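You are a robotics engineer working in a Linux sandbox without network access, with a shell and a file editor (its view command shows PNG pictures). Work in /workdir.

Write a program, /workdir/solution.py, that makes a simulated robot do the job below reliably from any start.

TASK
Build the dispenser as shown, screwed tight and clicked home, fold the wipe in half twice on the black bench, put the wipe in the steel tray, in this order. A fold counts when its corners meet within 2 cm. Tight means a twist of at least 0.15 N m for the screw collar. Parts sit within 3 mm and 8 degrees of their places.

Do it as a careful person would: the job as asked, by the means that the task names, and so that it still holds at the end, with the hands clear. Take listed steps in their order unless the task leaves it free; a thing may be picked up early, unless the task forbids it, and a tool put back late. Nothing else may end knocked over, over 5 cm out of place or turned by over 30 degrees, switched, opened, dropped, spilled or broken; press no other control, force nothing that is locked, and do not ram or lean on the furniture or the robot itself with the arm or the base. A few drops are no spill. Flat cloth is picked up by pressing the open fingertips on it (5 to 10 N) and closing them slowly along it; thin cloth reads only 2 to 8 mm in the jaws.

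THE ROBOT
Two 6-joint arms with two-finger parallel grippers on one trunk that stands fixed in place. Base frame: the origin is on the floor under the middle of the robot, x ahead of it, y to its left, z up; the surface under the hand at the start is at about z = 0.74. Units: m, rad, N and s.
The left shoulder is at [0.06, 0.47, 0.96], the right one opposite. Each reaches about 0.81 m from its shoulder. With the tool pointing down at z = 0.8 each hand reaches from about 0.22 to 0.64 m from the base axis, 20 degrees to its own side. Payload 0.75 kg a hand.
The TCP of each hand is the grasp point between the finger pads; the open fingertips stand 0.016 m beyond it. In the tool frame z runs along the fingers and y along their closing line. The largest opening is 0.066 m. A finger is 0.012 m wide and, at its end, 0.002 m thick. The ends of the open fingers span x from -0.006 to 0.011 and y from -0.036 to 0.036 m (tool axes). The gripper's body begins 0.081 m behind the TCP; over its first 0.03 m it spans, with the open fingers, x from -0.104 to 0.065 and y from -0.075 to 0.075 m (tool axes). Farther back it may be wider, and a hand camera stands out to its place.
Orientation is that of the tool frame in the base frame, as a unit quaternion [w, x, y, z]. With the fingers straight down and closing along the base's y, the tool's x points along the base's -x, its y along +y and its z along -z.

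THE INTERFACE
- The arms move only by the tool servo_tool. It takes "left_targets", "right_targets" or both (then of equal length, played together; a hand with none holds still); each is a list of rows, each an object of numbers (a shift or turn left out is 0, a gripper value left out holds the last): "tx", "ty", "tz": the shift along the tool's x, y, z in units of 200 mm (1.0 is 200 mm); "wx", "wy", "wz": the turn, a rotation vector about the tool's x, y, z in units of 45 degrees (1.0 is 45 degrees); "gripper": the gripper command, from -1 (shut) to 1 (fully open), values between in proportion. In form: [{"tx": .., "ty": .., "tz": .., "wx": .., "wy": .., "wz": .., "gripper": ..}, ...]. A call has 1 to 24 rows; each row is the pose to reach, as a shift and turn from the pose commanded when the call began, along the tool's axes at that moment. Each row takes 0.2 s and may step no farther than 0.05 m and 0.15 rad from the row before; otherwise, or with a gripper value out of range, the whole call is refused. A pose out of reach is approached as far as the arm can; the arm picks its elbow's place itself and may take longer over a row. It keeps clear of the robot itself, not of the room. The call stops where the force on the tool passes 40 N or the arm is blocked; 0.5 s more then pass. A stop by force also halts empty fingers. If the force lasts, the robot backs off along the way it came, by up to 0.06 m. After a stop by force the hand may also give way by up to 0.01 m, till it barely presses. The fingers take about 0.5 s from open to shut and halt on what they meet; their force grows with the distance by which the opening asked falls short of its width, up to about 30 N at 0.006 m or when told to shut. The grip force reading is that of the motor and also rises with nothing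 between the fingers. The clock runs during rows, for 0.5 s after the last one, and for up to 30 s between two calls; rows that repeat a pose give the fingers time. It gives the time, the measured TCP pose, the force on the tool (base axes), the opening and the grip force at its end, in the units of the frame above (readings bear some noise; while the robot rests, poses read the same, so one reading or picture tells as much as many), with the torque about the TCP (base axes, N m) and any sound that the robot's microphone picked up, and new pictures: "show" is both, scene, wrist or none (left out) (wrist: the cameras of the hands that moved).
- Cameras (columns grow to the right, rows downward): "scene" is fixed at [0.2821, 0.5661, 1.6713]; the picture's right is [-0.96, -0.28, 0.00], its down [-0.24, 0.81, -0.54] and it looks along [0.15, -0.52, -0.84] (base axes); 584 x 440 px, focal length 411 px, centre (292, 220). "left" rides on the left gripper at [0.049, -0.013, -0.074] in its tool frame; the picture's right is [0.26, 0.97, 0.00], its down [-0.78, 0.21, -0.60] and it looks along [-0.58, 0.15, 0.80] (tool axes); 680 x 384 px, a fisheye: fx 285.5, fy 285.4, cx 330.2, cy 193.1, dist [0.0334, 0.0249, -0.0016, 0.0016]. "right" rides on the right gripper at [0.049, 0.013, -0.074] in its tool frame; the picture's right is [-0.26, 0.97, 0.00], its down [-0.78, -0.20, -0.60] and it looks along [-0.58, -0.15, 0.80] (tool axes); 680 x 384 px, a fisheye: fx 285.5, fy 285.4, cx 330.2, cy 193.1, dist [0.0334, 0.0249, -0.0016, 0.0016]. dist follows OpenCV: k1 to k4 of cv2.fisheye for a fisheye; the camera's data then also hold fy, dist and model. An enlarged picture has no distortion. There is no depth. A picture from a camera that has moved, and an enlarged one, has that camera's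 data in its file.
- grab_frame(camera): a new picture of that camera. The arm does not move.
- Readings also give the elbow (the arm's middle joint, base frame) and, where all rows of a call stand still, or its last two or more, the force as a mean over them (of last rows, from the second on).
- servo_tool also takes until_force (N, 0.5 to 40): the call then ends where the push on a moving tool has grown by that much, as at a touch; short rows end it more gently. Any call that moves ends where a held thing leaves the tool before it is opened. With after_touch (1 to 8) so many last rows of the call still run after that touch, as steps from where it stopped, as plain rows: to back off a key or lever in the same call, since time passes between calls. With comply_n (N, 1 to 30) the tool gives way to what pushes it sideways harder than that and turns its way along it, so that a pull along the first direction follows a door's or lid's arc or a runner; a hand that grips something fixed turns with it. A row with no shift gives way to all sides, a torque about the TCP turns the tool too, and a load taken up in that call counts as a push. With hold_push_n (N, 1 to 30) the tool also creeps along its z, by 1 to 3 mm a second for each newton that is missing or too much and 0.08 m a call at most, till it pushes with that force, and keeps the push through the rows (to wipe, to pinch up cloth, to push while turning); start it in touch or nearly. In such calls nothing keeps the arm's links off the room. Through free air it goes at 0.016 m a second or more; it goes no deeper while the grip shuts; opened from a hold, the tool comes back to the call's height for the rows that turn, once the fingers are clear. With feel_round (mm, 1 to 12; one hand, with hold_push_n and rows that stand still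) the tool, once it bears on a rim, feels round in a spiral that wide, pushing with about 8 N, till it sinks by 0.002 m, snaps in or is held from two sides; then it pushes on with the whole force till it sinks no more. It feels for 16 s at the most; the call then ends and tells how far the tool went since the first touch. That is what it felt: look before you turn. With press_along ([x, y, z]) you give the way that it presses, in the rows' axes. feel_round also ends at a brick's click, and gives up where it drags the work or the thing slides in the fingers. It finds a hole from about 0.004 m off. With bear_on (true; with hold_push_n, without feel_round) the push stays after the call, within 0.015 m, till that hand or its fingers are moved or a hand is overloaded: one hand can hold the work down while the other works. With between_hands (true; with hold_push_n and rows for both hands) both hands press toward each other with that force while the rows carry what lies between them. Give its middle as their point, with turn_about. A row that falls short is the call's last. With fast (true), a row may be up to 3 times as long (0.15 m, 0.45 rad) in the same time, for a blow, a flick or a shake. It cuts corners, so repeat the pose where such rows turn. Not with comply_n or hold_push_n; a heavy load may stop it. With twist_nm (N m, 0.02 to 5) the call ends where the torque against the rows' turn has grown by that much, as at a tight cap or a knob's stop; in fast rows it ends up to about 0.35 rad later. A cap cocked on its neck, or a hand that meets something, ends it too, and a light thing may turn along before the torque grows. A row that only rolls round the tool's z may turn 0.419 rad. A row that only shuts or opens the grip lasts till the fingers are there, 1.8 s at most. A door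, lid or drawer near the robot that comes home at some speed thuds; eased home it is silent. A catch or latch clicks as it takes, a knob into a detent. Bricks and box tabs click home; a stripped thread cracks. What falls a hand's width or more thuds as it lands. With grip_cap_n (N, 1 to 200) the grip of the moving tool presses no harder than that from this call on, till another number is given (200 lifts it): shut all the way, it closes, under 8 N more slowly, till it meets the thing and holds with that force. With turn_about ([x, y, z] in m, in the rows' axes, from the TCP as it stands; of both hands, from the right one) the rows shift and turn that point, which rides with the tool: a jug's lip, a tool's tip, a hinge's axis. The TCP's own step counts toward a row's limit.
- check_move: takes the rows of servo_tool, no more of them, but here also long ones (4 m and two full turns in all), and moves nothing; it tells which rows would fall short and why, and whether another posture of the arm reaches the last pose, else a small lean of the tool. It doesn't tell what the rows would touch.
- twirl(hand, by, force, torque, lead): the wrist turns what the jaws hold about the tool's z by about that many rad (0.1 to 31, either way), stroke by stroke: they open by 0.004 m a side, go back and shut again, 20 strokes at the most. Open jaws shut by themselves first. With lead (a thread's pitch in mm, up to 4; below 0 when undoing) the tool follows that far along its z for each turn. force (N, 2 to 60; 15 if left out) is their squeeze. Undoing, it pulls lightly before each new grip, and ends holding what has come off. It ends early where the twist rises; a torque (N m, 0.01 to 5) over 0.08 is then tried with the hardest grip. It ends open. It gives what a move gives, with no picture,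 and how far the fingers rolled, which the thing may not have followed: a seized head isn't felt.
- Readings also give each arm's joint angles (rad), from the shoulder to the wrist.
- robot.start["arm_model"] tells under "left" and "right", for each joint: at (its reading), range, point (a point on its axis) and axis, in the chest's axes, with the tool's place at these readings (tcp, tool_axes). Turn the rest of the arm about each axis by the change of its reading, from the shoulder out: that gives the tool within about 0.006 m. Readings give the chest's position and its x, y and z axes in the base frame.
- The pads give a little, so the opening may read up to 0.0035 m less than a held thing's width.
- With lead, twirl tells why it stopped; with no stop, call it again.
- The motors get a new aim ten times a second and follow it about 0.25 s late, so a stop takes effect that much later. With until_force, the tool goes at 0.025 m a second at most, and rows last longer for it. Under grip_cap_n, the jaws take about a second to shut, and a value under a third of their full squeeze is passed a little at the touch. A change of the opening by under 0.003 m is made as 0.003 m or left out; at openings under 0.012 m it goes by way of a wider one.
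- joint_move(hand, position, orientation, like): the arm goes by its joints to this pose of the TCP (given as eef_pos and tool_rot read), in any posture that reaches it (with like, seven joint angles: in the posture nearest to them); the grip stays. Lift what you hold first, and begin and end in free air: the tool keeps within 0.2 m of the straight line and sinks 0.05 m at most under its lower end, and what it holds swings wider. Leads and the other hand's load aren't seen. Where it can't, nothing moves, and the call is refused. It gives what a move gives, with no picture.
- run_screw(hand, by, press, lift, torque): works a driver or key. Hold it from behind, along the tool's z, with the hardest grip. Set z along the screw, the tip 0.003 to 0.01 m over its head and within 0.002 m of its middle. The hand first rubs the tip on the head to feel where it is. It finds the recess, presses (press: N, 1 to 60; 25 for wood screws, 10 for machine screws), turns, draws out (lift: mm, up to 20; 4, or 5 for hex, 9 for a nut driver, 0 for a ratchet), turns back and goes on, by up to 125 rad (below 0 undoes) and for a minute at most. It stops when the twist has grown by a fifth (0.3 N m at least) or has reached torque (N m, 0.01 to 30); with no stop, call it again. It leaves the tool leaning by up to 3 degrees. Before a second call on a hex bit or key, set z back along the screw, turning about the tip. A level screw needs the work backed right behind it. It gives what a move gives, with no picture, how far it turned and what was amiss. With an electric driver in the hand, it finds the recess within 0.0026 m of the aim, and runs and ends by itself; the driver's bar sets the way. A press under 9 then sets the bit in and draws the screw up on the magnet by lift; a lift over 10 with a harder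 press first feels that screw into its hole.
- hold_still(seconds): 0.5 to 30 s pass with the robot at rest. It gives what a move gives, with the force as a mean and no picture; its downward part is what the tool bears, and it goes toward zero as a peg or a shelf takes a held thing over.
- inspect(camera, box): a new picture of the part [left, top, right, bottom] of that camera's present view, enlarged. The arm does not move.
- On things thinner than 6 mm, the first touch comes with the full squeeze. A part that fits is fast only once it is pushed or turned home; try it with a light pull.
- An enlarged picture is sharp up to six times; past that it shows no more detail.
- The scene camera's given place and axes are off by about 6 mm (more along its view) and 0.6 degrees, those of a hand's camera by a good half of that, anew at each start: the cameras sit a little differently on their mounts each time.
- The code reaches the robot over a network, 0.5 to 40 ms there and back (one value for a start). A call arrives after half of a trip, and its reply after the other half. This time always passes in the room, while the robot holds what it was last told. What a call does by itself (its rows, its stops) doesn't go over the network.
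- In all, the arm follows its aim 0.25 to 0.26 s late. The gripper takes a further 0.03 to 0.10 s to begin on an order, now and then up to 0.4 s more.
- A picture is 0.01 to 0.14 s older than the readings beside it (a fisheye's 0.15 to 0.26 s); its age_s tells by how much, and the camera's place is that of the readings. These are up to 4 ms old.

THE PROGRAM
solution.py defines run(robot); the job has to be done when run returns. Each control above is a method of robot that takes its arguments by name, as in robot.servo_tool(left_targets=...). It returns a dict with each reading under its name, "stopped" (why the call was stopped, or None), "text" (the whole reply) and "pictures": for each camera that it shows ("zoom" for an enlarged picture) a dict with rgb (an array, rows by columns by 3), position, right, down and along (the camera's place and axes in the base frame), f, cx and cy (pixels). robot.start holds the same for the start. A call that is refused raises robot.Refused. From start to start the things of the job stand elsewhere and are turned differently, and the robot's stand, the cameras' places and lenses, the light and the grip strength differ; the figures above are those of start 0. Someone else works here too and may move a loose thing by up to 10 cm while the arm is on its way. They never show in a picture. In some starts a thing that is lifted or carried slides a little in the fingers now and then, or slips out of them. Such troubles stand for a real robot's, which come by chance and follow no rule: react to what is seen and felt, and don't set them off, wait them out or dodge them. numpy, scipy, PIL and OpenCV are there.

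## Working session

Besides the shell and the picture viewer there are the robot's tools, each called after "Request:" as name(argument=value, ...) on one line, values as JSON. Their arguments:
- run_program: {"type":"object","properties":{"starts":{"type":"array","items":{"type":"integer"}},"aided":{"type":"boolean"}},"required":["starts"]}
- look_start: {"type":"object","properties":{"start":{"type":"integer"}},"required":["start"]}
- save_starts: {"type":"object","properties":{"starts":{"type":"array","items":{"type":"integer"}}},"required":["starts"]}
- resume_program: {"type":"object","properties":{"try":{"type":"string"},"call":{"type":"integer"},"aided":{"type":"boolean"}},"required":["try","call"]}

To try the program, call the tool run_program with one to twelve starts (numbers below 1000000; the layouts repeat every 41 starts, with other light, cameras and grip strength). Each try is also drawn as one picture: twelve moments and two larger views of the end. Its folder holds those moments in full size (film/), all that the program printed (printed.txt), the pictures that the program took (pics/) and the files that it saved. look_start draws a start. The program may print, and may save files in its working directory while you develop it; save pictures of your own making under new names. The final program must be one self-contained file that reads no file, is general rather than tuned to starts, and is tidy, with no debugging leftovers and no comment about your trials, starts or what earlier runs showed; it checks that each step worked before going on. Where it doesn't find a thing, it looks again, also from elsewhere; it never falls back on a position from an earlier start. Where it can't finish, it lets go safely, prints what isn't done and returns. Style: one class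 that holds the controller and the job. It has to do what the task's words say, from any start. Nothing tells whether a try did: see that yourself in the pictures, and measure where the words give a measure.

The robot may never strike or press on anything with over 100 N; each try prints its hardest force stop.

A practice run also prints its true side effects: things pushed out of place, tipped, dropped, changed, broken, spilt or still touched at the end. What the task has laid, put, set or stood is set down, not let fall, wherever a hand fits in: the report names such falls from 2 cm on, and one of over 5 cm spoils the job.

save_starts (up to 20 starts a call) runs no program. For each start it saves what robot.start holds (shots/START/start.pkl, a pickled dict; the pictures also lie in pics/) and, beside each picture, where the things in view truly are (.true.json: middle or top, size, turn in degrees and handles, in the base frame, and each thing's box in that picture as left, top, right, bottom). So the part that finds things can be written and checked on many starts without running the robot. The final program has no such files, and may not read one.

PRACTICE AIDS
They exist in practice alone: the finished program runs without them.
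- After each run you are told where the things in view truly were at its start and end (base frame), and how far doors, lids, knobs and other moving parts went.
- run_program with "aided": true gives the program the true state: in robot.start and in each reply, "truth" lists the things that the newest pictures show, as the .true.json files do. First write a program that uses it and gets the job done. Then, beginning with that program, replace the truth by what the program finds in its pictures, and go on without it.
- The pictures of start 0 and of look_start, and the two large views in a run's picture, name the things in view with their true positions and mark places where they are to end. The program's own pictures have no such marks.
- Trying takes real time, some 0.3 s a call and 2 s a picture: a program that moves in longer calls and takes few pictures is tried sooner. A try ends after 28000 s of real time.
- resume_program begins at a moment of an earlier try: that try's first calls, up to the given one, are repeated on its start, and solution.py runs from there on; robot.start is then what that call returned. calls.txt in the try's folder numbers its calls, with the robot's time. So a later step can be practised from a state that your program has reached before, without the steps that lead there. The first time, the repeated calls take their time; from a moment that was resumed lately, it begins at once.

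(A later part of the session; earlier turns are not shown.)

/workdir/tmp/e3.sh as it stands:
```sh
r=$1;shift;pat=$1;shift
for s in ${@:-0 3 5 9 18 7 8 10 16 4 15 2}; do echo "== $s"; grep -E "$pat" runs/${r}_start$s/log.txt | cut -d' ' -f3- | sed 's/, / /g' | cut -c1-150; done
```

Request:
run_program(starts=[0,3,5,9,18,7,8,10,16,4,15,2], aided=true)

```text
start 0: the program ran to its end; ended at 380 s after 211 calls; force stops 0; side effects: none; picture: runs/032_start0/film.png
truly, at the start (base frame, m): dispenser bottle middle [0.59, 0.209, 0.783], turned -68.0 degrees; dispenser pump middle [0.66, 0.358, 0.752], turned 157.0 degrees; travel lock sleeve middle [0.44, 0.381, 0.752], turned -84.0 degrees; screw collar middle [0.506, 0.38, 0.747], turned -166.0 degrees; pump dish middle [0.322, 0.244, 0.75], turned 137.0 degrees; dust cover middle [0.355, 0.378, 0.747], turned -147.0 degrees; wipe middle [0.456, -0.036, 0.74], its own corners [[0.306, 0.127, 0.741], [0.294, -0.175, 0.741], [0.597, -0.193, 0.741], [0.609, 0.11, 0.741]], 100% lying open; black bench top [0.602, 0.0, 0.74], turned -90.0 degrees; tray top [0.46, -0.335, 0.744], turned -90.0 degrees; steel tray middle [0.46, -0.335, 0.751], turned -90.0 degrees; pump stand middle [0.585, 0.39, 0.779], turned -90.0 degrees
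truly, at the end (base frame, m): dispenser bottle middle [0.59, 0.209, 0.783], turned -68.0 degrees; dispenser pump middle [0.66, 0.358, 0.752], turned 157.0 degrees; travel lock sleeve middle [0.44, 0.381, 0.752], turned -84.0 degrees; screw collar middle [0.506, 0.38, 0.747], turned -166.0 degrees; pump dish middle [0.322, 0.244, 0.75], turned 137.0 degrees; dust cover middle [0.355, 0.378, 0.747], turned -147.0 degrees; wipe middle [0.462, -0.331, 0.75], its own corners [[0.536, -0.259, 0.747], [0.503, -0.242, 0.754], [0.503, -0.244, 0.754], [0.537, -0.258, 0.745]], 27% lying open; black bench top [0.602, 0.0, 0.74], turned -90.0 degrees; tray top [0.46, -0.335, 0.744], turned -90.0 degrees; steel tray middle [0.46, -0.335, 0.751], turned -90.0 degrees; pump stand middle [0.585, 0.39, 0.779], turned -90.0 degrees

start 3: the program ran to its end; ended at 408 s after 232 calls; force stops 2, the hardest at 40 N; side effects: none; picture: runs/032_start3/film.png
truly, at the start (base frame, m): dispenser bottle middle [0.486, 0.415, 0.783], turned -89.0 degrees; dispenser pump middle [0.337, 0.498, 0.752], turned -64.0 degrees; travel lock sleeve middle [0.341, 0.177, 0.752], turned 51.0 degrees; screw collar middle [0.372, 0.236, 0.747], turned 82.0 degrees; pump dish middle [0.353, 0.363, 0.75], turned -86.0 degrees; dust cover middle [0.573, 0.193, 0.747], turned -78.0 degrees; wipe middle [0.487, -0.019, 0.74], its own corners [[0.327, 0.135, 0.741], [0.334, -0.167, 0.741], [0.637, -0.167, 0.741], [0.631, 0.136, 0.741]], 100% lying open; black bench top [0.602, 0.0, 0.74], turned -90.0 degrees; tray top [0.46, -0.335, 0.744], turned -90.0 degrees; steel tray middle [0.46, -0.335, 0.751], turned -90.0 degrees; pump stand middle [0.585, 0.39, 0.779], turned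 -90.0 degrees
truly, at the end (base frame, m): dispenser bottle middle [0.486, 0.415, 0.783], turned -89.0 degrees; dispenser pump middle [0.337, 0.498, 0.752], turned -64.0 degrees; travel lock sleeve middle [0.341, 0.177, 0.752], turned 51.0 degrees; screw collar middle [0.372, 0.236, 0.747], turned 82.0 degrees; pump dish middle [0.353, 0.363, 0.75], turned -86.0 degrees; dust cover middle [0.573, 0.193, 0.747], turned -78.0 degrees; wipe middle [0.454, -0.332, 0.749], its own corners [[0.528, -0.251, 0.748], [0.492, -0.258, 0.746], [0.489, -0.25, 0.752], [0.527, -0.244, 0.745]], 28% lying open; tray top [0.46, -0.335, 0.744], turned -90.0 degrees; steel tray middle [0.46, -0.335, 0.751], turned -90.0 degrees; pump stand middle [0.585, 0.39, 0.779], turned -90.0 degrees

start 5: the program ran to its end; ended at 369 s after 200 calls; force stops 0; side effects: none; picture: runs/032_start5/film.png
truly, at the start (base frame, m): dispenser bottle middle [0.329, 0.372, 0.783], turned -122.0 degrees; dispenser pump middle [0.407, 0.229, 0.752], turned 114.0 degrees; travel lock sleeve middle [0.506, 0.435, 0.752], turned -59.0 degrees; screw collar middle [0.55, 0.349, 0.747], turned -7.0 degrees; pump dish middle [0.59, 0.232, 0.75], turned -10.0 degrees; dust cover middle [0.525, 0.525, 0.747], turned 112.0 degrees; wipe middle [0.513, 0.013, 0.74], its own corners [[0.36, 0.174, 0.741], [0.353, -0.129, 0.741], [0.657, -0.141, 0.741], [0.663, 0.161, 0.741]], 100% lying open; black bench top [0.602, 0.05, 0.74], turned -90.0 degrees; tray top [0.46, -0.285, 0.744], turned -90.0 degrees; pump stand middle [0.585, 0.44, 0.779], turned -90.0 degrees; steel tray middle [0.46, -0.285, 0.751], turned -90.0 degrees; dispenser leaflet middle [0.79, 0.221, 0.873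], turned -92.0 degrees
truly, at the end (base frame, m): dispenser bottle middle [0.329, 0.372, 0.783], turned -122.0 degrees; dispenser pump middle [0.407, 0.229, 0.752], turned 114.0 degrees; travel lock sleeve middle [0.506, 0.435, 0.752], turned -59.0 degrees; screw collar middle [0.55, 0.349, 0.747], turned -7.0 degrees; dust cover middle [0.525, 0.525, 0.747], turned 112.0 degrees; wipe middle [0.456, -0.286, 0.749], its own corners [[0.508, -0.196, 0.747], [0.511, -0.203, 0.75], [0.504, -0.204, 0.753], [0.505, -0.202, 0.745]], 26% lying open; tray top [0.46, -0.285, 0.744], turned -90.0 degrees; pump stand middle [0.585, 0.44, 0.779], turned -90.0 degrees; steel tray middle [0.46, -0.285, 0.751], turned -90.0 degrees

start 9: the program ran to its end; ended at 378 s after 221 calls; force stops 0; side effects: none; picture: runs/032_start9/film.png
truly, at the start (base frame, m): dispenser bottle middle [0.397, 0.437, 0.783], turned 77.0 degrees; dispenser pump middle [0.647, 0.467, 0.752], turned 177.0 degrees; travel lock sleeve middle [0.374, 0.291, 0.752], turned 113.0 degrees; screw collar middle [0.312, 0.255, 0.747], turned -141.0 degrees; pump dish middle [0.508, 0.481, 0.75], turned 61.0 degrees; dust cover middle [0.586, 0.316, 0.747], turned 7.0 degrees; wipe middle [0.446, 0.039, 0.74], its own corners [[0.303, 0.209, 0.741], [0.277, -0.092, 0.741], [0.579, -0.124, 0.741], [0.606, 0.177, 0.741]], 100% lying open; black bench top [0.602, 0.05, 0.74], turned -90.0 degrees; tray top [0.46, -0.285, 0.744], turned -90.0 degrees; pump stand middle [0.585, 0.44, 0.779], turned -90.0 degrees; steel tray middle [0.46, -0.285, 0.751], turned -90.0 degrees
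truly, at the end (base frame, m): dispenser bottle middle [0.397, 0.437, 0.783], turned 77.0 degrees; dispenser pump middle [0.647, 0.467, 0.752], turned 177.0 degrees; travel lock sleeve middle [0.374, 0.291, 0.752], turned 113.0 degrees; screw collar middle [0.312, 0.255, 0.747], turned -141.0 degrees; pump dish middle [0.508, 0.481, 0.75], turned 61.0 degrees; dust cover middle [0.586, 0.316, 0.747], turned 7.0 degrees; wipe middle [0.451, 0.053, 0.745], its own corners [[0.51, 0.101, 0.74], [0.42, 0.17, 0.741], [0.417, 0.175, 0.752], [0.492, 0.121, 0.741]], 33% lying open; black bench top [0.602, 0.05, 0.74], turned -90.0 degrees; tray top [0.46, -0.285, 0.744], turned -90.0 degrees; steel tray middle [0.46, -0.285, 0.751], turned -90.0 degrees; pump stand middle [0.585, 0.44, 0.779], turned -90.0 degrees; dispenser leaflet middle [0.771, 0.143, 0.873], turned -78.0 degrees
 line 1874, in bring
    self.pinch(routes)
    ~~~~~~~~~~^^^^^^^^
  File "solution.py", line 1853, in pinch
    raise Mishap("the wipe can't be pinched")
<run_path>.Mishap: the wipe can't be pinched

start 18: the program ran to its end; ended at 387 s after 223 calls; force stops 0; side effects: none; picture: runs/032_start18/film.png
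truly, at the start (base frame, m): dispenser bottle middle [0.322, 0.257, 0.783], turned -172.0 degrees; dispenser pump middle [0.417, 0.465, 0.752], turned -24.0 degrees; travel lock sleeve middle [0.468, 0.361, 0.752], turned -152.0 degrees; screw collar middle [0.563, 0.26, 0.747], turned 20.0 degrees; pump dish middle [0.317, 0.403, 0.75], turned -162.0 degrees; dust cover middle [0.545, 0.352, 0.747], turned -69.0 degrees; wipe middle [0.458, 0.003, 0.74], its own corners [[0.298, 0.157, 0.741], [0.304, -0.145, 0.741], [0.608, -0.145, 0.741], [0.602, 0.158, 0.741]], 100% lying open; black bench top [0.552, 0.05, 0.74], turned -90.0 degrees; tray top [0.41, -0.285, 0.744], turned -90.0 degrees; pump stand middle [0.535, 0.44, 0.779], turned -90.0 degrees; steel tray middle [0.41, -0.285, 0.751], turned -90.0 degrees
truly, at the end (base frame, m): dispenser bottle middle [0.287, 0.34, 0.783], turned -170.0 degrees; dispenser pump middle [0.417, 0.465, 0.752], turned -24.0 degrees; travel lock sleeve middle [0.468, 0.361, 0.752], turned -152.0 degrees; screw collar middle [0.563, 0.26, 0.747], turned 20.0 degrees; pump dish middle [0.317, 0.403, 0.75], turned -162.0 degrees; dust cover middle [0.545, 0.352, 0.747], turned -69.0 degrees; wipe middle [0.428, -0.29, 0.75], its own corners [[0.511, -0.214, 0.745], [0.484, -0.214, 0.752], [0.477, -0.216, 0.752], [0.514, -0.226, 0.745]], 28% lying open; black bench top [0.552, 0.05, 0.74], turned -90.0 degrees; tray top [0.41, -0.285, 0.744], turned -90.0 degrees; pump stand middle [0.535, 0.44, 0.779], turned -90.0 degrees; steel tray middle [0.41, -0.285, 0.751], turned -90.0 degrees

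start 7: the program ran to its end; ended at 402 s after 227 calls; force stops 1, the hardest at 40 N; side effects: none; picture: runs/032_start7/film.png
truly, at the start (base frame, m): dispenser bottle middle [0.395, 0.34, 0.783], turned 103.0 degrees; dispenser pump middle [0.371, 0.183, 0.752], turned -102.0 degrees; travel lock sleeve middle [0.324, 0.355, 0.752], turned -128.0 degrees; screw collar middle [0.312, 0.417, 0.747], turned -87.0 degrees; pump dish middle [0.549, 0.177, 0.75], turned -178.0 degrees; dust cover middle [0.549, 0.258, 0.747], turned 163.0 degrees; wipe middle [0.426, -0.006, 0.74], its own corners [[0.261, 0.143, 0.741], [0.277, -0.159, 0.741], [0.581, -0.149, 0.741], [0.565, 0.153, 0.741]], 100% lying open; black bench top [0.602, 0.0, 0.74], turned -90.0 degrees; tray top [0.46, -0.335, 0.744], turned -90.0 degrees; pump stand middle [0.585, 0.39, 0.779], turned -90.0 degrees; steel tray middle [0.46, -0.335, 0.751], turned -90.0 degrees
truly, at the end (base frame, m): dispenser bottle middle [0.364, 0.292, 0.783], turned 107.0 degrees; dispenser pump middle [0.371, 0.183, 0.752], turned -102.0 degrees; travel lock sleeve middle [0.324, 0.355, 0.752], turned -128.0 degrees; screw collar middle [0.312, 0.417, 0.747], turned -87.0 degrees; pump dish middle [0.549, 0.177, 0.75], turned -178.0 degrees; dust cover middle [0.549, 0.258, 0.747], turned 163.0 degrees; wipe middle [0.462, -0.327, 0.749], its own corners [[0.422, -0.253, 0.746], [0.431, -0.229, 0.751], [0.412, -0.235, 0.749], [0.416, -0.245, 0.746]], 29% lying open; black bench top [0.602, 0.0, 0.74], turned -90.0 degrees; tray top [0.46, -0.335, 0.744], turned -90.0 degrees; steel tray middle [0.46, -0.335, 0.751], turned -90.0 degrees; pump stand middle [0.585, 0.39,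 0.779], turned -90.0 degrees

start 8: the program ran to its end; ended at 403 s after 226 calls; force stops 0; side effects: none; picture: runs/032_start8/film.png
truly, at the start (base frame, m): dispenser bottle middle [0.318, 0.523, 0.783], turned 151.0 degrees; dispenser pump middle [0.603, 0.219, 0.752], turned 102.0 degrees; travel lock sleeve middle [0.605, 0.166, 0.752], turned 161.0 degrees; screw collar middle [0.308, 0.219, 0.747], turned 142.0 degrees; pump dish middle [0.623, 0.351, 0.75], turned -85.0 degrees; dust cover middle [0.41, 0.448, 0.747], turned 9.0 degrees; wipe middle [0.386, 0.023, 0.74], its own corners [[0.211, 0.16, 0.741], [0.248, -0.14, 0.741], [0.551, -0.109, 0.741], [0.513, 0.192, 0.741]], 100% lying open; black bench top [0.552, 0.05, 0.74], turned -90.0 degrees; tray top [0.41, -0.285, 0.744], turned -90.0 degrees; steel tray middle [0.41, -0.285, 0.751], turned -90.0 degrees; pump stand middle [0.535, 0.44, 0.779], turned -90.0 degrees
truly, at the end (base frame, m): dispenser bottle middle [0.318, 0.523, 0.783], turned 151.0 degrees; dispenser pump middle [0.603, 0.219, 0.752], turned 102.0 degrees; travel lock sleeve middle [0.606, 0.167, 0.752], turned 161.0 degrees; screw collar middle [0.308, 0.219, 0.747], turned 142.0 degrees; pump dish middle [0.623, 0.351, 0.75], turned -85.0 degrees; dust cover middle [0.41, 0.448, 0.747], turned 9.0 degrees; wipe middle [0.414, -0.281, 0.748], its own corners [[0.384, -0.192, 0.746], [0.349, -0.192, 0.757], [0.346, -0.196, 0.752], [0.383, -0.201, 0.745]], 29% lying open; black bench top [0.552, 0.05, 0.74], turned -90.0 degrees; tray top [0.41, -0.285, 0.744], turned -90.0 degrees; pump stand middle [0.535, 0.44, 0.779], turned -90.0 degrees; steel tray middle [0.41, -0.285, 0.751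], turned -90.0 degrees

start 10: the program ran to its end; ended at 415 s after 234 calls; force stops 0; side effects: none; picture: runs/032_start10/film.png
truly, at the start (base frame, m): dispenser bottle middle [0.302, 0.476, 0.783], turned 58.0 degrees; dispenser pump middle [0.441, 0.232, 0.752], turned 129.0 degrees; travel lock sleeve middle [0.688, 0.432, 0.752], turned -8.0 degrees; screw collar middle [0.253, 0.224, 0.747], turned -118.0 degrees; pump dish middle [0.345, 0.222, 0.75], turned 172.0 degrees; dust cover middle [0.289, 0.317, 0.747], turned -14.0 degrees; wipe middle [0.459, 0.009, 0.74], its own corners [[0.304, 0.168, 0.741], [0.3, -0.134, 0.741], [0.604, -0.144, 0.741], [0.608, 0.159, 0.741]], 100% lying open; black bench top [0.552, 0.05, 0.74], turned -90.0 degrees; tray top [0.41, -0.285, 0.744], turned -90.0 degrees; pump stand middle [0.535, 0.44, 0.779], turned -90.0 degrees; steel tray middle [0.41, -0.285, 0.751], turned -90.0 degrees
truly, at the end (base frame, m): dispenser pump middle [0.441, 0.232, 0.752], turned 129.0 degrees; screw collar middle [0.253, 0.224, 0.747], turned -118.0 degrees; pump dish middle [0.345, 0.222, 0.75], turned 172.0 degrees; dust cover middle [0.289, 0.317, 0.747], turned -14.0 degrees; wipe middle [0.414, -0.287, 0.749], its own corners [[0.49, -0.217, 0.746], [0.457, -0.243, 0.747], [0.479, -0.229, 0.749], [0.489, -0.203, 0.745]], 28% lying open; black bench top [0.552, 0.05, 0.74], turned -90.0 degrees; tray top [0.41, -0.285, 0.744], turned -90.0 degrees; steel tray middle [0.41, -0.285, 0.751], turned -90.0 degrees

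start 16: the program ran to its end; ended at 371 s after 208 calls; force stops 0; side effects: none; picture: runs/032_start16/film.png
truly, at the start (base frame, m): dispenser bottle middle [0.69, 0.467, 0.783], turned 1.0 degrees; dispenser pump middle [0.349, 0.534, 0.752], turned 19.0 degrees; travel lock sleeve middle [0.596, 0.204, 0.752], turned -46.0 degrees; screw collar middle [0.377, 0.346, 0.747], turned 109.0 degrees; pump dish middle [0.306, 0.214, 0.75], turned -11.0 degrees; dust cover middle [0.674, 0.102, 0.747], turned 24.0 degrees; wipe middle [0.485, -0.025, 0.74], its own corners [[0.328, 0.132, 0.741], [0.329, -0.171, 0.741], [0.633, -0.175, 0.741], [0.631, 0.127, 0.741]], 100% lying open; black bench top [0.602, 0.0, 0.74], turned -90.0 degrees; tray top [0.46, -0.335, 0.744], turned -90.0 degrees; pump stand middle [0.585, 0.39, 0.779], turned -90.0 degrees; steel tray middle [0.46, -0.335, 0.751], turned -90.0 degrees
truly, at the end (base frame, m): dispenser bottle middle [0.69, 0.467, 0.783], turned 1.0 degrees; dispenser pump middle [0.349, 0.534, 0.752], turned 19.0 degrees; travel lock sleeve middle [0.596, 0.204, 0.752], turned -46.0 degrees; screw collar middle [0.377, 0.346, 0.747], turned 109.0 degrees; pump dish middle [0.306, 0.214, 0.75], turned -11.0 degrees; dust cover middle [0.674, 0.102, 0.747], turned 24.0 degrees; wipe middle [0.451, -0.338, 0.751], its own corners [[0.516, -0.262, 0.748], [0.51, -0.259, 0.748], [0.502, -0.249, 0.753], [0.502, -0.252, 0.745]], 25% lying open; tray top [0.46, -0.335, 0.744], turned -90.0 degrees; steel tray middle [0.46, -0.335, 0.751], turned -90.0 degrees; pump stand middle [0.585, 0.39, 0.779], turned -90.0 degrees

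start 4: the program ran to its end; ended at 382 s after 216 calls; force stops 0; side effects: none; picture: runs/032_start4/film.png
truly, at the start (base frame, m): dispenser bottle middle [0.492, 0.53, 0.783], turned 21.0 degrees; dispenser pump middle [0.382, 0.297, 0.752], turned -46.0 degrees; travel lock sleeve middle [0.38, 0.53, 0.752], turned 78.0 degrees; screw collar middle [0.569, 0.282, 0.747], turned 9.0 degrees; pump dish middle [0.301, 0.178, 0.75], turned -119.0 degrees; dust cover middle [0.444, 0.419, 0.747], turned -100.0 degrees; wipe middle [0.448, -0.021, 0.74], its own corners [[0.285, 0.129, 0.741], [0.298, -0.173, 0.741], [0.601, -0.166, 0.741], [0.589, 0.137, 0.741]], 100% lying open; black bench top [0.552, 0.0, 0.74], turned -90.0 degrees; tray top [0.41, -0.335, 0.744], turned -90.0 degrees; pump stand middle [0.535, 0.39, 0.779], turned -90.0 degrees; steel tray middle [0.41, -0.335, 0.751], turned -90.0 degrees
truly, at the end (base frame, m): dispenser bottle middle [0.492, 0.53, 0.783], turned 21.0 degrees; dispenser pump middle [0.382, 0.297, 0.752], turned -46.0 degrees; travel lock sleeve middle [0.38, 0.53, 0.752], turned 78.0 degrees; screw collar middle [0.569, 0.282, 0.747], turned 9.0 degrees; pump dish middle [0.301, 0.178, 0.75], turned -119.0 degrees; dust cover middle [0.444, 0.419, 0.747], turned -100.0 degrees; wipe middle [0.396, -0.334, 0.749], its own corners [[0.472, -0.267, 0.748], [0.417, -0.234, 0.745], [0.417, -0.232, 0.753], [0.471, -0.26, 0.745]], 28% lying open; tray top [0.41, -0.335, 0.744], turned -90.0 degrees; steel tray middle [0.41, -0.335, 0.751], turned -90.0 degrees; pump stand middle [0.535, 0.39, 0.779], turned -90.0 degrees

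start 15: the program ran to its end; ended at 343 s after 187 calls; force stops 0; side effects: none; picture: runs/032_start15/film.png
truly, at the start (base frame, m): dispenser bottle middle [0.579, 0.497, 0.783], turned 72.0 degrees; dispenser pump middle [0.358, 0.175, 0.752], turned -93.0 degrees; travel lock sleeve middle [0.395, 0.313, 0.752], turned 155.0 degrees; screw collar middle [0.314, 0.348, 0.747], turned 137.0 degrees; pump dish middle [0.576, 0.187, 0.75], turned -76.0 degrees; dust cover middle [0.688, 0.386, 0.747], turned -114.0 degrees; wipe middle [0.466, -0.054, 0.74], its own corners [[0.3, 0.093, 0.741], [0.319, -0.209, 0.741], [0.622, -0.195, 0.741], [0.603, 0.107, 0.741]], 100% lying open; black bench top [0.602, 0.0, 0.74], turned -90.0 degrees; steel tray middle [0.46, -0.335, 0.751], turned -90.0 degrees; pump stand middle [0.585, 0.39, 0.779], turned -90.0 degrees
truly, at the end (base frame, m): dispenser bottle middle [0.579, 0.497, 0.783], turned 72.0 degrees; dispenser pump middle [0.358, 0.175, 0.752], turned -93.0 degrees; travel lock sleeve middle [0.395, 0.313, 0.752], turned 155.0 degrees; screw collar middle [0.314, 0.348, 0.747], turned 137.0 degrees; pump dish middle [0.576, 0.187, 0.75], turned -76.0 degrees; dust cover middle [0.688, 0.386, 0.747], turned -114.0 degrees; wipe middle [0.455, -0.326, 0.749], its own corners [[0.52, -0.244, 0.752], [0.516, -0.279, 0.75], [0.509, -0.245, 0.754], [0.502, -0.229, 0.754]], 30% lying open; tray top [0.46, -0.335, 0.744], turned -90.0 degrees; steel tray middle [0.46, -0.335, 0.751], turned -90.0 degrees; pump stand middle [0.585, 0.39, 0.779], turned -90.0 degrees

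start 2: the program ran to its end; ended at 369 s after 206 calls; force stops 0; side effects: none; picture: runs/032_start2/film.png
truly, at the start (base frame, m): dispenser bottle middle [0.442, 0.377, 0.783], turned 32.0 degrees; dispenser pump middle [0.581, 0.506, 0.752], turned 17.0 degrees; travel lock sleeve middle [0.431, 0.303, 0.752], turned -151.0 degrees; screw collar middle [0.703, 0.188, 0.747], turned -161.0 degrees; pump dish middle [0.419, 0.2, 0.75], turned -87.0 degrees; dust cover middle [0.746, 0.503, 0.747], turned 3.0 degrees; wipe middle [0.5, -0.026, 0.74], its own corners [[0.323, 0.108, 0.741], [0.365, -0.192, 0.741], [0.667, -0.155, 0.741], [0.625, 0.145, 0.741]], 100% lying open; black bench top [0.652, 0.0, 0.74], turned -90.0 degrees; tray top [0.51, -0.335, 0.744], turned -90.0 degrees; pump stand middle [0.635, 0.39, 0.779], turned -90.0 degrees
truly, at the end (base frame, m): dispenser bottle middle [0.442, 0.377, 0.783], turned 32.0 degrees; dispenser pump middle [0.581, 0.506, 0.752], turned 17.0 degrees; travel lock sleeve middle [0.431, 0.303, 0.752], turned -151.0 degrees; screw collar middle [0.703, 0.188, 0.747], turned -161.0 degrees; pump dish middle [0.419, 0.2, 0.75], turned -87.0 degrees; dust cover middle [0.746, 0.503, 0.747], turned 3.0 degrees; wipe middle [0.519, -0.339, 0.75], its own corners [[0.494, -0.242, 0.747], [0.496, -0.242, 0.751], [0.487, -0.248, 0.752], [0.482, -0.242, 0.747]], 27% lying open; black bench top [0.652, 0.0, 0.74], turned -90.0 degrees; tray top [0.51, -0.335, 0.744], turned -90.0 degrees; steel tray middle [0.51, -0.335, 0.751], turned -90.0 degrees; pump stand middle [0.635, 0.39, 0.779], turned -90.0 degrees
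```

```bash
cd /workdir; bash tmp/e3.sh 032 "STACK . (laid|ironed|drawn|smooth|ears|pull|push|outer|before|tray)|stroke |!!" | sed 's/STACK //;s/  */ /g' | cut -c1-110
```

```text
== 0
1 laid (0 0 1) (10 3 1) max 10
stroke left 0.4186 -0.4500 [52. 52.] [41. 41.] [4. 4.]
1 ironed #11 c0 (-40 -23 1) (-1 4 2) max 4
1 laid (0 0 1) (8 10 1) max 13
stroke right 0.0002 0.0000 [52. 52.] [41. 41.] [4. 4.]
1 ironed #13 c0 (-30 -23 1) (7 8 4) max 12
stroke right 0.0204 0.0000 [-25.7 -18.6] [-2.6 5.9] [-7.7 -0.6]
1 drawn #15 c0 (-28 -20 1) (3 4 1) max 5
2 laid (0 0 1) (1 1 1) (52 -23 29) (42 -22 29) max 64
2 smooth #26 c0 (9 -4 1) (0 1 2) (30 -32 11) (29 -22 7) max 45
stroke left 0.0318 -0.1500 [12.2 9.1] [ 59.1 -21.7] [29.4 6. ]
2 ears #28 c0 (-15 22 1) (10 -10 0) (21 -31 10) (23 -24 8) max 39
stroke left 0.1515 -0.2500 [-1.8 34.5] [27.8 3.6] [10.8 25.9]
2 ears #30 c0 (-30 45 1) (10 -14 0) (15 -34 8) (17 -28 7) max 38
3 before (0 0 1) (14 -8 0) (26 -25 8) (26 -19 7) max 37
3 tray #39 c0 (0 0 1) (1 1 2) (31 -24 9) (31 -22 9) max 41
== 3
1 laid (0 0 1) (8 2 5) max 10
stroke left 0.4423 -0.5000 [52. 52.] [41. 41.] [4. 4.]
1 ironed #11 c0 (3 3 1) (-7 9 0) max 11
stroke left 0.3129 0.4500 [7. 6.9] [15.7 31.4] [25. 24.9]
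1 drawn #13 c0 (12 -2 1) (-7 10 4) max 13
1 laid (0 0 1) (11 4 3) max 12
stroke right 0.0070 0.0500 [52. 52.] [41. 41.] [4. 4.]
1 ironed #15 c0 (8 0 1) (7 5 2) max 9
stroke right 0.0124 0.0000 [12.1 4. ] [35.5 24.9] [30.1 22. ]
1 drawn #17 c0 (7 0 1) (8 6 3) max 10
 !! servo_tool stopped in row 10 (right hand): the force on the tool passed its limit at 40 N (the readings ar
 !! servo_tool stopped in row 3 (right hand): the force on the tool passed its limit at 40 N (the readings are
2 laid (0 0 1) (4 -1 5) (36 10 16) (52 12 32) max 62
2 smooth #28 c0 (9 -2 1) (2 0 5) (32 8 2) (28 9 5) max 33
stroke left 0.1121 0.3000 [14.6 10.2] [59. 25.3] [31.7 16.2]
2 pull #30 c0 (-11 -2 1) (2 -1 2) (33 5 2) (33 7 11) max 35
stroke left 0.1280 0.3000 [-6.3 10.3] [40.3 22.8] [ 8.2 15.8]
2 pull #32 c0 (-42 3 1) (2 -1 3) (35 1 2) (35 -2 12) max 37
3 before (0 0 1) (2 -1 3) (34 5 2) (35 2 12) max 37
3 tray #41 c1 (0 0 1) (-1 7 3) (35 5 1) (38 -3 7) max 41
== 5
1 laid (0 0 1) (0 8 3) max 9
stroke left 0.1902 -0.3500 [52. 52.] [41. 41.] [4. 4.]
1 ironed #11 c0 (-35 -25 1) (-6 7 5) max 10
stroke left 0.1305 -0.2500 [-31.2 -21. ] [-21.5 1.8] [-13.2 -3. ]
1 drawn #13 c0 (-51 -65 1) (46 -4 3) max 46
1 laid (0 0 1) (5 5 1) max 7
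stroke left 0.0006 0.0000 [52. 52.] [41. 41.] [4. 4.]
1 ironed #15 c0 (-21 -19 1) (-2 5 2) max 5
 !! servo_tool right hand out of reach approached as far as the arm can: row 2 (row 2: joint 2 at its end (1 i
 !! servo_tool right hand out of reach approached as far as the arm can: row 2 (row 2: joint 2 at its end (1 i
 !! servo_tool right hand out of reach approached as far as the arm can: row 2 (row 2: joint 2 at its end (1 i
2 laid (0 0 1) (-16 -3 2) (-20 0 13) (-3 16 40) max 44
2 smooth #26 c0 (5 5 1) (-16 -6 0) (-20 -4 3) (-19 1 6) max 21
3 before (0 0 1) (-17 1 0) (-21 5 3) (-18 8 6) max 22
3 tray #35 c0 (0 0 1) (-3 -5 2) (-6 3 5) (1 2 8) max 10
== 9
1 laid (0 0 1) (19 -1 4) max 19
stroke left 0.3151 -0.4500 [52. 52.] [41. 41.] [4. 4.]
1 ironed #11 c0 (4 1 1) (30 1 2) max 30
stroke left 0.7029 -0.5000 [8. 5.1] [53.5 22. ] [26. 23.1]
1 drawn #13 c0 (-20 3 1) (31 -2 3) max 31
1 laid (0 0 1) (11 11 1) max 16
stroke left 0.0326 -0.1500 [52. 52.] [41. 41.] [4. 4.]
1 ironed #15 c0 (2 3 1) (9 12 1) max 15
stroke left 0.0189 -0.1000 [6. 7.5] [31.2 35.5] [24. 25.5]
1 drawn #17 c0 (-1 4 1) (4 7 1) max 8
2 laid (0 0 1) (-2 31 1) (54 -72 27) (87 -76 28) max 141
2 smooth #28 c0 (3 2 1) (-6 26 -1) (41 -79 0) (41 -85 11) max 122
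3 before (0 0 1) (6 24 -1) (2 -85 0) (0 -90 11) max 115
== 18
1 laid (0 0 1) (5 7 2) max 9
stroke left 0.2066 -0.3500 [52. 52.] [41. 41.] [4. 4.]
1 ironed #11 c0 (-40 -27 1) (-6 8 7) max 12
stroke left 0.0940 0.2500 [-35.6 -23.5] [-25.4 0.7] [-17.6 -5.5]
1 drawn #13 c0 (-32 -34 1) (-8 8 4) max 12
1 laid (0 0 1) (15 4 1) max 16
stroke left 0.0288 -0.1000 [52. 52.] [41. 41.] [4. 4.]
1 ironed #15 c0 (-24 -18 1) (2 2 1) max 3
 !! servo_tool right hand out of reach approached as far as the arm can: row 1 (row 1: the arm can't take that
2 laid (0 0 1) (4 -9 2) (32 -8 19) (49 -6 24) max 55
2 smooth #26 c0 (4 4 1) (2 -8 1) (30 -11 8) (40 -10 8) max 42
stroke left 0.0035 0.0500 [ 9. 16.3] [62.2 12.1] [23. 18.1]
2 pull #28 c0 (-24 14 1) (15 -15 4) (31 -13 15) (35 -11 13) max 39
stroke left 0.0151 0.1000 [-6.1 26.3] [28.7 21.2] [ 1.4 24.8]
2 pull #30 c0 (-40 25 1) (6 -16 1) (26 -18 7) (30 -15 7) max 34
3 before (0 0 1) (9 -15 1) (28 -13 7) (32 -10 7) max 34
3 tray #39 c0 (0 0 1) (2 -12 0) (28 -18 7) (36 -18 7) max 41
== 7
1 laid (0 0 1) (11 5 1) max 12
stroke left 0.4114 -0.5000 [52. 52.] [41. 41.] [4. 4.]
1 ironed #11 c0 (2 1 1) (4 8 1) max 9
stroke left 0.3190 -0.4000 [5.7 5. ] [26.2 29.3] [23.7 23. ]
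1 drawn #13 c0 (0 1 1) (6 12 2) max 13
1 laid (0 0 1) (19 7 7) max 22
stroke right 0.0072 -0.0500 [52. 52.] [41. 41.] [4. 4.]
1 ironed #15 c1 (5 3 1) (14 9 3) max 17
stroke right 0.0124 0.0000 [9.1 6.8] [39.5 31.8] [27.1 24.8]
1 drawn #17 c1 (-1 1 1) (12 8 6) max 16
 !! servo_tool stopped in row 9 (right hand): the force on the tool passed its limit at 40 N (the readings are
2 laid (0 0 1) (8 6 1) (-24 10 17) (-5 14 39) max 42
2 smooth #28 c0 (0 6 1) (8 6 1) (-26 6 4) (-25 2 8) max 35
stroke left 0.1705 0.3500 [42.7 43.6] [-20.3 24. ] [ 9.5 23. ]
2 push #30 c0 (2 3 1) (7 4 1) (-21 1 3) (-10 -4 4) max 29
stroke left 0.1495 0.3000 [56.9 44.5] [-2.7 16. ] [16.3 20. ]
2 push #32 c0 (5 4 1) (5 3 1) (-22 0 0) (-11 -1 4) max 28
3 before (0 0 1) (6 2 1) (-22 6 0) (-11 2 4) max 29
3 tray #41 c0 (0 0 2) (7 7 0) (-19 12 5) (-9 -6 3) max 26
== 8
1 laid (0 0 1) (7 0 8) max 10
stroke left 0.4929 -0.5000 [52. 52.] [41. 41.] [4. 4.]
1 ironed #11 c0 (-39 -31 1) (-5 7 7) max 11
stroke left 0.4558 0.3500 [-34.9 -26.6] [-24.3 -3.3] [-16.9 -8.6]
1 drawn #13 c0 (-36 -34 1) (-6 9 11) max 16
1 laid (0 0 1) (24 34 0) max 42
stroke right 0.0343 0.1500 [52. 52.] [41. 41.] [4. 4.]
1 ironed #15 c0 (-39 -33 1) (28 31 0) max 42
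stroke right 0.0243 0.1000 [-34.7 -29.1] [ 9.6 17.9] [-16.7 -11.1]
1 drawn #17 c0 (-50 -50 1) (17 28 2) max 33
2 laid (0 0 1) (-8 -3 4) (29 -24 14) (53 -36 12) max 70
2 smooth #28 c0 (6 -2 1) (-8 -4 1) (16 -33 15) (27 -38 18) max 52
stroke left 0.0003 0.0000 [ 8.8 10.4] [ 52.7 -29.8] [27. 4.]
2 ears #30 c0 (9 -2 1) (-8 -6 0) (21 -32 13) (23 -33 12) max 42
stroke left 0.0003 0.0000 [12. 10.] [ 51.8 -29.1] [26.1 0.2]
2 ears #32 c0 (7 -1 1) (-6 -8 0) (15 -36 9) (15 -34 9) max 40
3 before (0 0 1) (-9 -3 0) (-5 -38 9) (-4 -36 9) max 39
3 tray #41 c0 (0 0 1) (-9 1 1) (-3 -34 12) (1 -37 7) max 40
== 10
1 laid (0 0 1) (10 3 2) max 10
stroke left 0.3587 -0.4500 [52. 52.] [41. 41.] [4. 4.]
1 ironed #11 c0 (5 3 1) (1 5 1) max 5
1 laid (0 0 1) (17 7 1) max 18
stroke right 0.0286 0.1500 [52. 52.] [41. 41.] [4. 4.]
1 ironed #13 c0 (6 3 1) (10 7 1) max 12
stroke right 0.0270 0.1000 [10.5 7.2] [36.3 30.2] [28.5 25.2]
1 drawn #15 c0 (10 2 1) (4 3 1) max 5
2 laid (0 0 1) (1 5 2) (26 23 8) (19 16 12) max 35
2 smooth #26 c0 (7 1 1) (-3 6 1) (23 23 6) (1 28 6) max 33
stroke left 0.1942 -0.3500 [19.1 9.5] [47.7 46.7] [45.3 21.6]
2 pull #28 c0 (6 -18 1) (0 10 1) (23 19 6) (4 27 8) max 30
stroke left 0.1006 -0.2500 [18.5 -4.8] [47. 27.] [43.3 5.3]
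2 pull #30 c0 (0 -28 1) (0 5 0) (36 24 5) (8 26 10) max 44
3 before (0 0 1) (0 5 0) (32 27 5) (4 27 10) max 42
3 tray #39 c0 (0 0 1) (1 14 1) (37 34 2) (14 24 4) max 51
== 16
1 laid (0 0 1) (10 -1 2) max 10
stroke left 0.6045 -0.5500 [52. 52.] [41. 41.] [4. 4.]
1 ironed #11 c0 (-37 -24 1) (10 -7 2) max 12
stroke left 0.6138 -0.5000 [-33.1 -19.7] [ -7.3 -10.8] [-15.1 -1.7]
1 drawn #13 c0 (-45 -19 1) (11 -7 8) max 15
1 laid (0 0 1) (4 13 11) max 17
stroke right 0.0316 0.1500 [52. 52.] [41. 41.] [4. 4.]
1 ironed #15 c0 (-34 -30 1) (5 10 7) max 13
stroke left 0.0637 -0.1000 [-29.6 -26.2] [-9. -0.2] [-11.6 -8.2]
1 drawn #17 c0 (-31 -33 1) (4 8 6) max 11
2 laid (0 0 1) (-7 14 9) (-7 5 7) (5 2 18) max 20
2 smooth #28 c0 (7 -5 1) (-9 11 2) (-9 4 3) (-8 2 9) max 14
3 before (0 0 1) (-11 11 2) (-10 3 3) (-8 2 9) max 15
3 tray #37 c0 (0 0 1) (-13 13 3) (-7 9 3) (0 -3 8) max 21
== 4
1 laid (0 0 1) (19 2 0) max 19
stroke left 0.5014 -0.5000 [52. 52.] [41. 41.] [4. 4.]
1 ironed #11 c0 (1 1 1) (-4 9 0) max 10
stroke left 0.3442 0.4500 [4.9 4.5] [16.7 29.7] [22.9 22.5]
1 drawn #13 c0 (5 -3 1) (-6 9 0) max 11
1 laid (0 0 1) (14 7 6) max 17
stroke right 0.0045 0.0000 [52. 52.] [41. 41.] [4. 4.]
1 ironed #15 c0 (4 2 1) (7 8 3) max 11
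stroke right 0.0124 0.0000 [7.7 6.5] [30.5 30.1] [25.7 24.5]
1 drawn #17 c0 (5 5 1) (4 6 5) max 9
2 laid (0 0 1) (5 -2 0) (51 -47 5) (56 -51 16) max 77
2 smooth #28 c0 (4 0 1) (2 0 1) (53 -47 0) (53 -52 10) max 75
3 before (0 0 1) (2 -1 1) (38 -56 0) (36 -60 10) max 71
3 tray #37 c0 (0 0 1) (0 7 3) (49 -48 0) (48 -50 8) max 74
== 15
1 laid (0 0 1) (21 3 5) max 22
stroke left 0.5466 -0.5500 [52. 52.] [41. 41.] [4. 4.]
1 ironed #11 c0 (-37 -24 1) (21 -2 3) max 21
stroke left 0.5986 -0.5000 [-33.1 -19.7] [ 3.6 -5.6] [-15.1 -1.7]
1 drawn #13 c0 (-50 -19 1) (17 0 13) max 22
1 laid (0 0 1) (18 13 1) max 22
stroke right 0.0123 0.1000 [52. 52.] [41. 41.] [4. 4.]
1 ironed #15 c0 (-32 -29 1) (15 12 1) max 19
stroke left 0.0955 -0.1000 [-27.8 -25. ] [3.3 3.1] [-9.8 -7. ]
1 drawn #17 c0 (-36 -28 1) (6 4 1) max 7
2 laid (0 0 1) (-8 21 12) (-1 60 12) (56 32 31) max 71
2 smooth #28 c0 (6 -3 2) (-11 21 9) (-5 57 4) (-6 24 7) max 57
3 before (0 0 2) (-9 22 9) (1 57 4) (-4 25 7) max 57
3 tray #37 c0 (0 0 10) (-17 20 -2) (-9 52 -4) (-6 17 0) max 53
== 2
1 laid (0 0 1) (13 -1 3) max 14
stroke left 0.3982 -0.4500 [52. 52.] [41. 41.] [4. 4.]
1 ironed #11 c0 (3 4 1) (11 -4 1) max 11
stroke left 0.6363 -0.4500 [6.8 8.2] [33.4 20.7] [24.8 26.2]
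1 drawn #13 c0 (-1 7 1) (9 -5 1) max 10
1 laid (0 0 1) (9 12 5) max 16
stroke right 0.0152 -0.1000 [52. 52.] [41. 41.] [4. 4.]
1 ironed #15 c0 (7 -1 1) (8 13 4) max 16
stroke right 0.0074 -0.0500 [11.1 2.6] [35.6 31.3] [29.1 20.6]
1 drawn #17 c0 (8 -3 1) (5 8 5) max 10
2 laid (0 0 1) (-8 10 1) (-7 7 13) (-2 5 18) max 19
2 smooth #28 c0 (4 0 1) (-8 10 1) (-11 7 5) (-7 3 8) max 14
3 before (0 0 1) (-9 10 1) (-12 7 5) (-7 3 8) max 15
3 tray #37 c0 (0 0 4) (-4 12 0) (-4 14 4) (4 6 5) max 15
```

```bash
cd /workdir && ls src dev tools tmp | head -120 && wc -l src/*.py && cat tmp/e3.sh
```

```text
dev:
asm1.py
cache.py
cloth1.py
cloth10.py
cloth11.py
cloth12.py
cloth13.py
cloth14.py
cloth2.py
cloth3.py
cloth4.py
cloth5.py
cloth6.py
cloth7.py
cloth8.py
cloth9.py
cloth_util.py
fine1.py
fine2.py
grip1.py
peck1.py
spy.py
survey0.py
util.py

src:
00_head.py
05_shapes.py
06_parts.py
10_class.py
20_arm.py
30_vision.py
40_survey.py
50_plan.py
60_build.py
70_wipe.py

tmp:
06_parts_024.py
70_wipe_020.py
70_wipe_021.py
70_wipe_024.py
a.png
an1.py
an2.py
an3.py
an4.py
an5.py
an6.py
an7.py
an8.py
b.png
c1.py
c2.py
c3.py
c3_0.txt
c3_10.txt
c3_12.txt
c3_15.txt
c3_18.txt
c3_2.txt
c3_3.txt
c3_4.txt
c3_5.txt
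c3_7.txt
c3_8.txt
c3_9.txt
d1.py
d2.py
d3.py
d4.py
d5.py
d6.py
dry
e1.py
e2.py
e3.py
e3.sh
e4.py
e5.py
e6.py
e7.py
e8.py
ed1.py
f1.py
f2.py
g1.py
m.jpg
m2.jpg
o1
o1.txt
o2
o2.txt
p1.py
p2.py
p30.py
p31.py
p32.py
poses.pkl
s1.py
s2.py
st1.py
st2.py
tr.py
v1.py
v2.py
world1.pkl
world10.pkl
world11.pkl
world12.pkl
world13.pkl
world14.pkl
world16.pkl
world19.pkl
world2.pkl
world5.pkl
world6.pkl
world8.pkl

   105 src/00_head.py
    72 src/05_shapes.py
   111 src/06_parts.py
    34 src/10_class.py
   227 src/20_arm.py
   223 src/30_vision.py
   199 src/40_survey.py
   106 src/50_plan.py
   466 src/60_build.py
   423 src/70_wipe.py
  1966 total
r=$1;shift;pat=$1;shift
for s in ${@:-0 3 5 9 18 7 8 10 16 4 15 2}; do echo "== $s"; grep -E "$pat" runs/${r}_start$s/log.txt | cut -d' ' -f3- | sed 's/, / /g' | cut -c1-150; done
```

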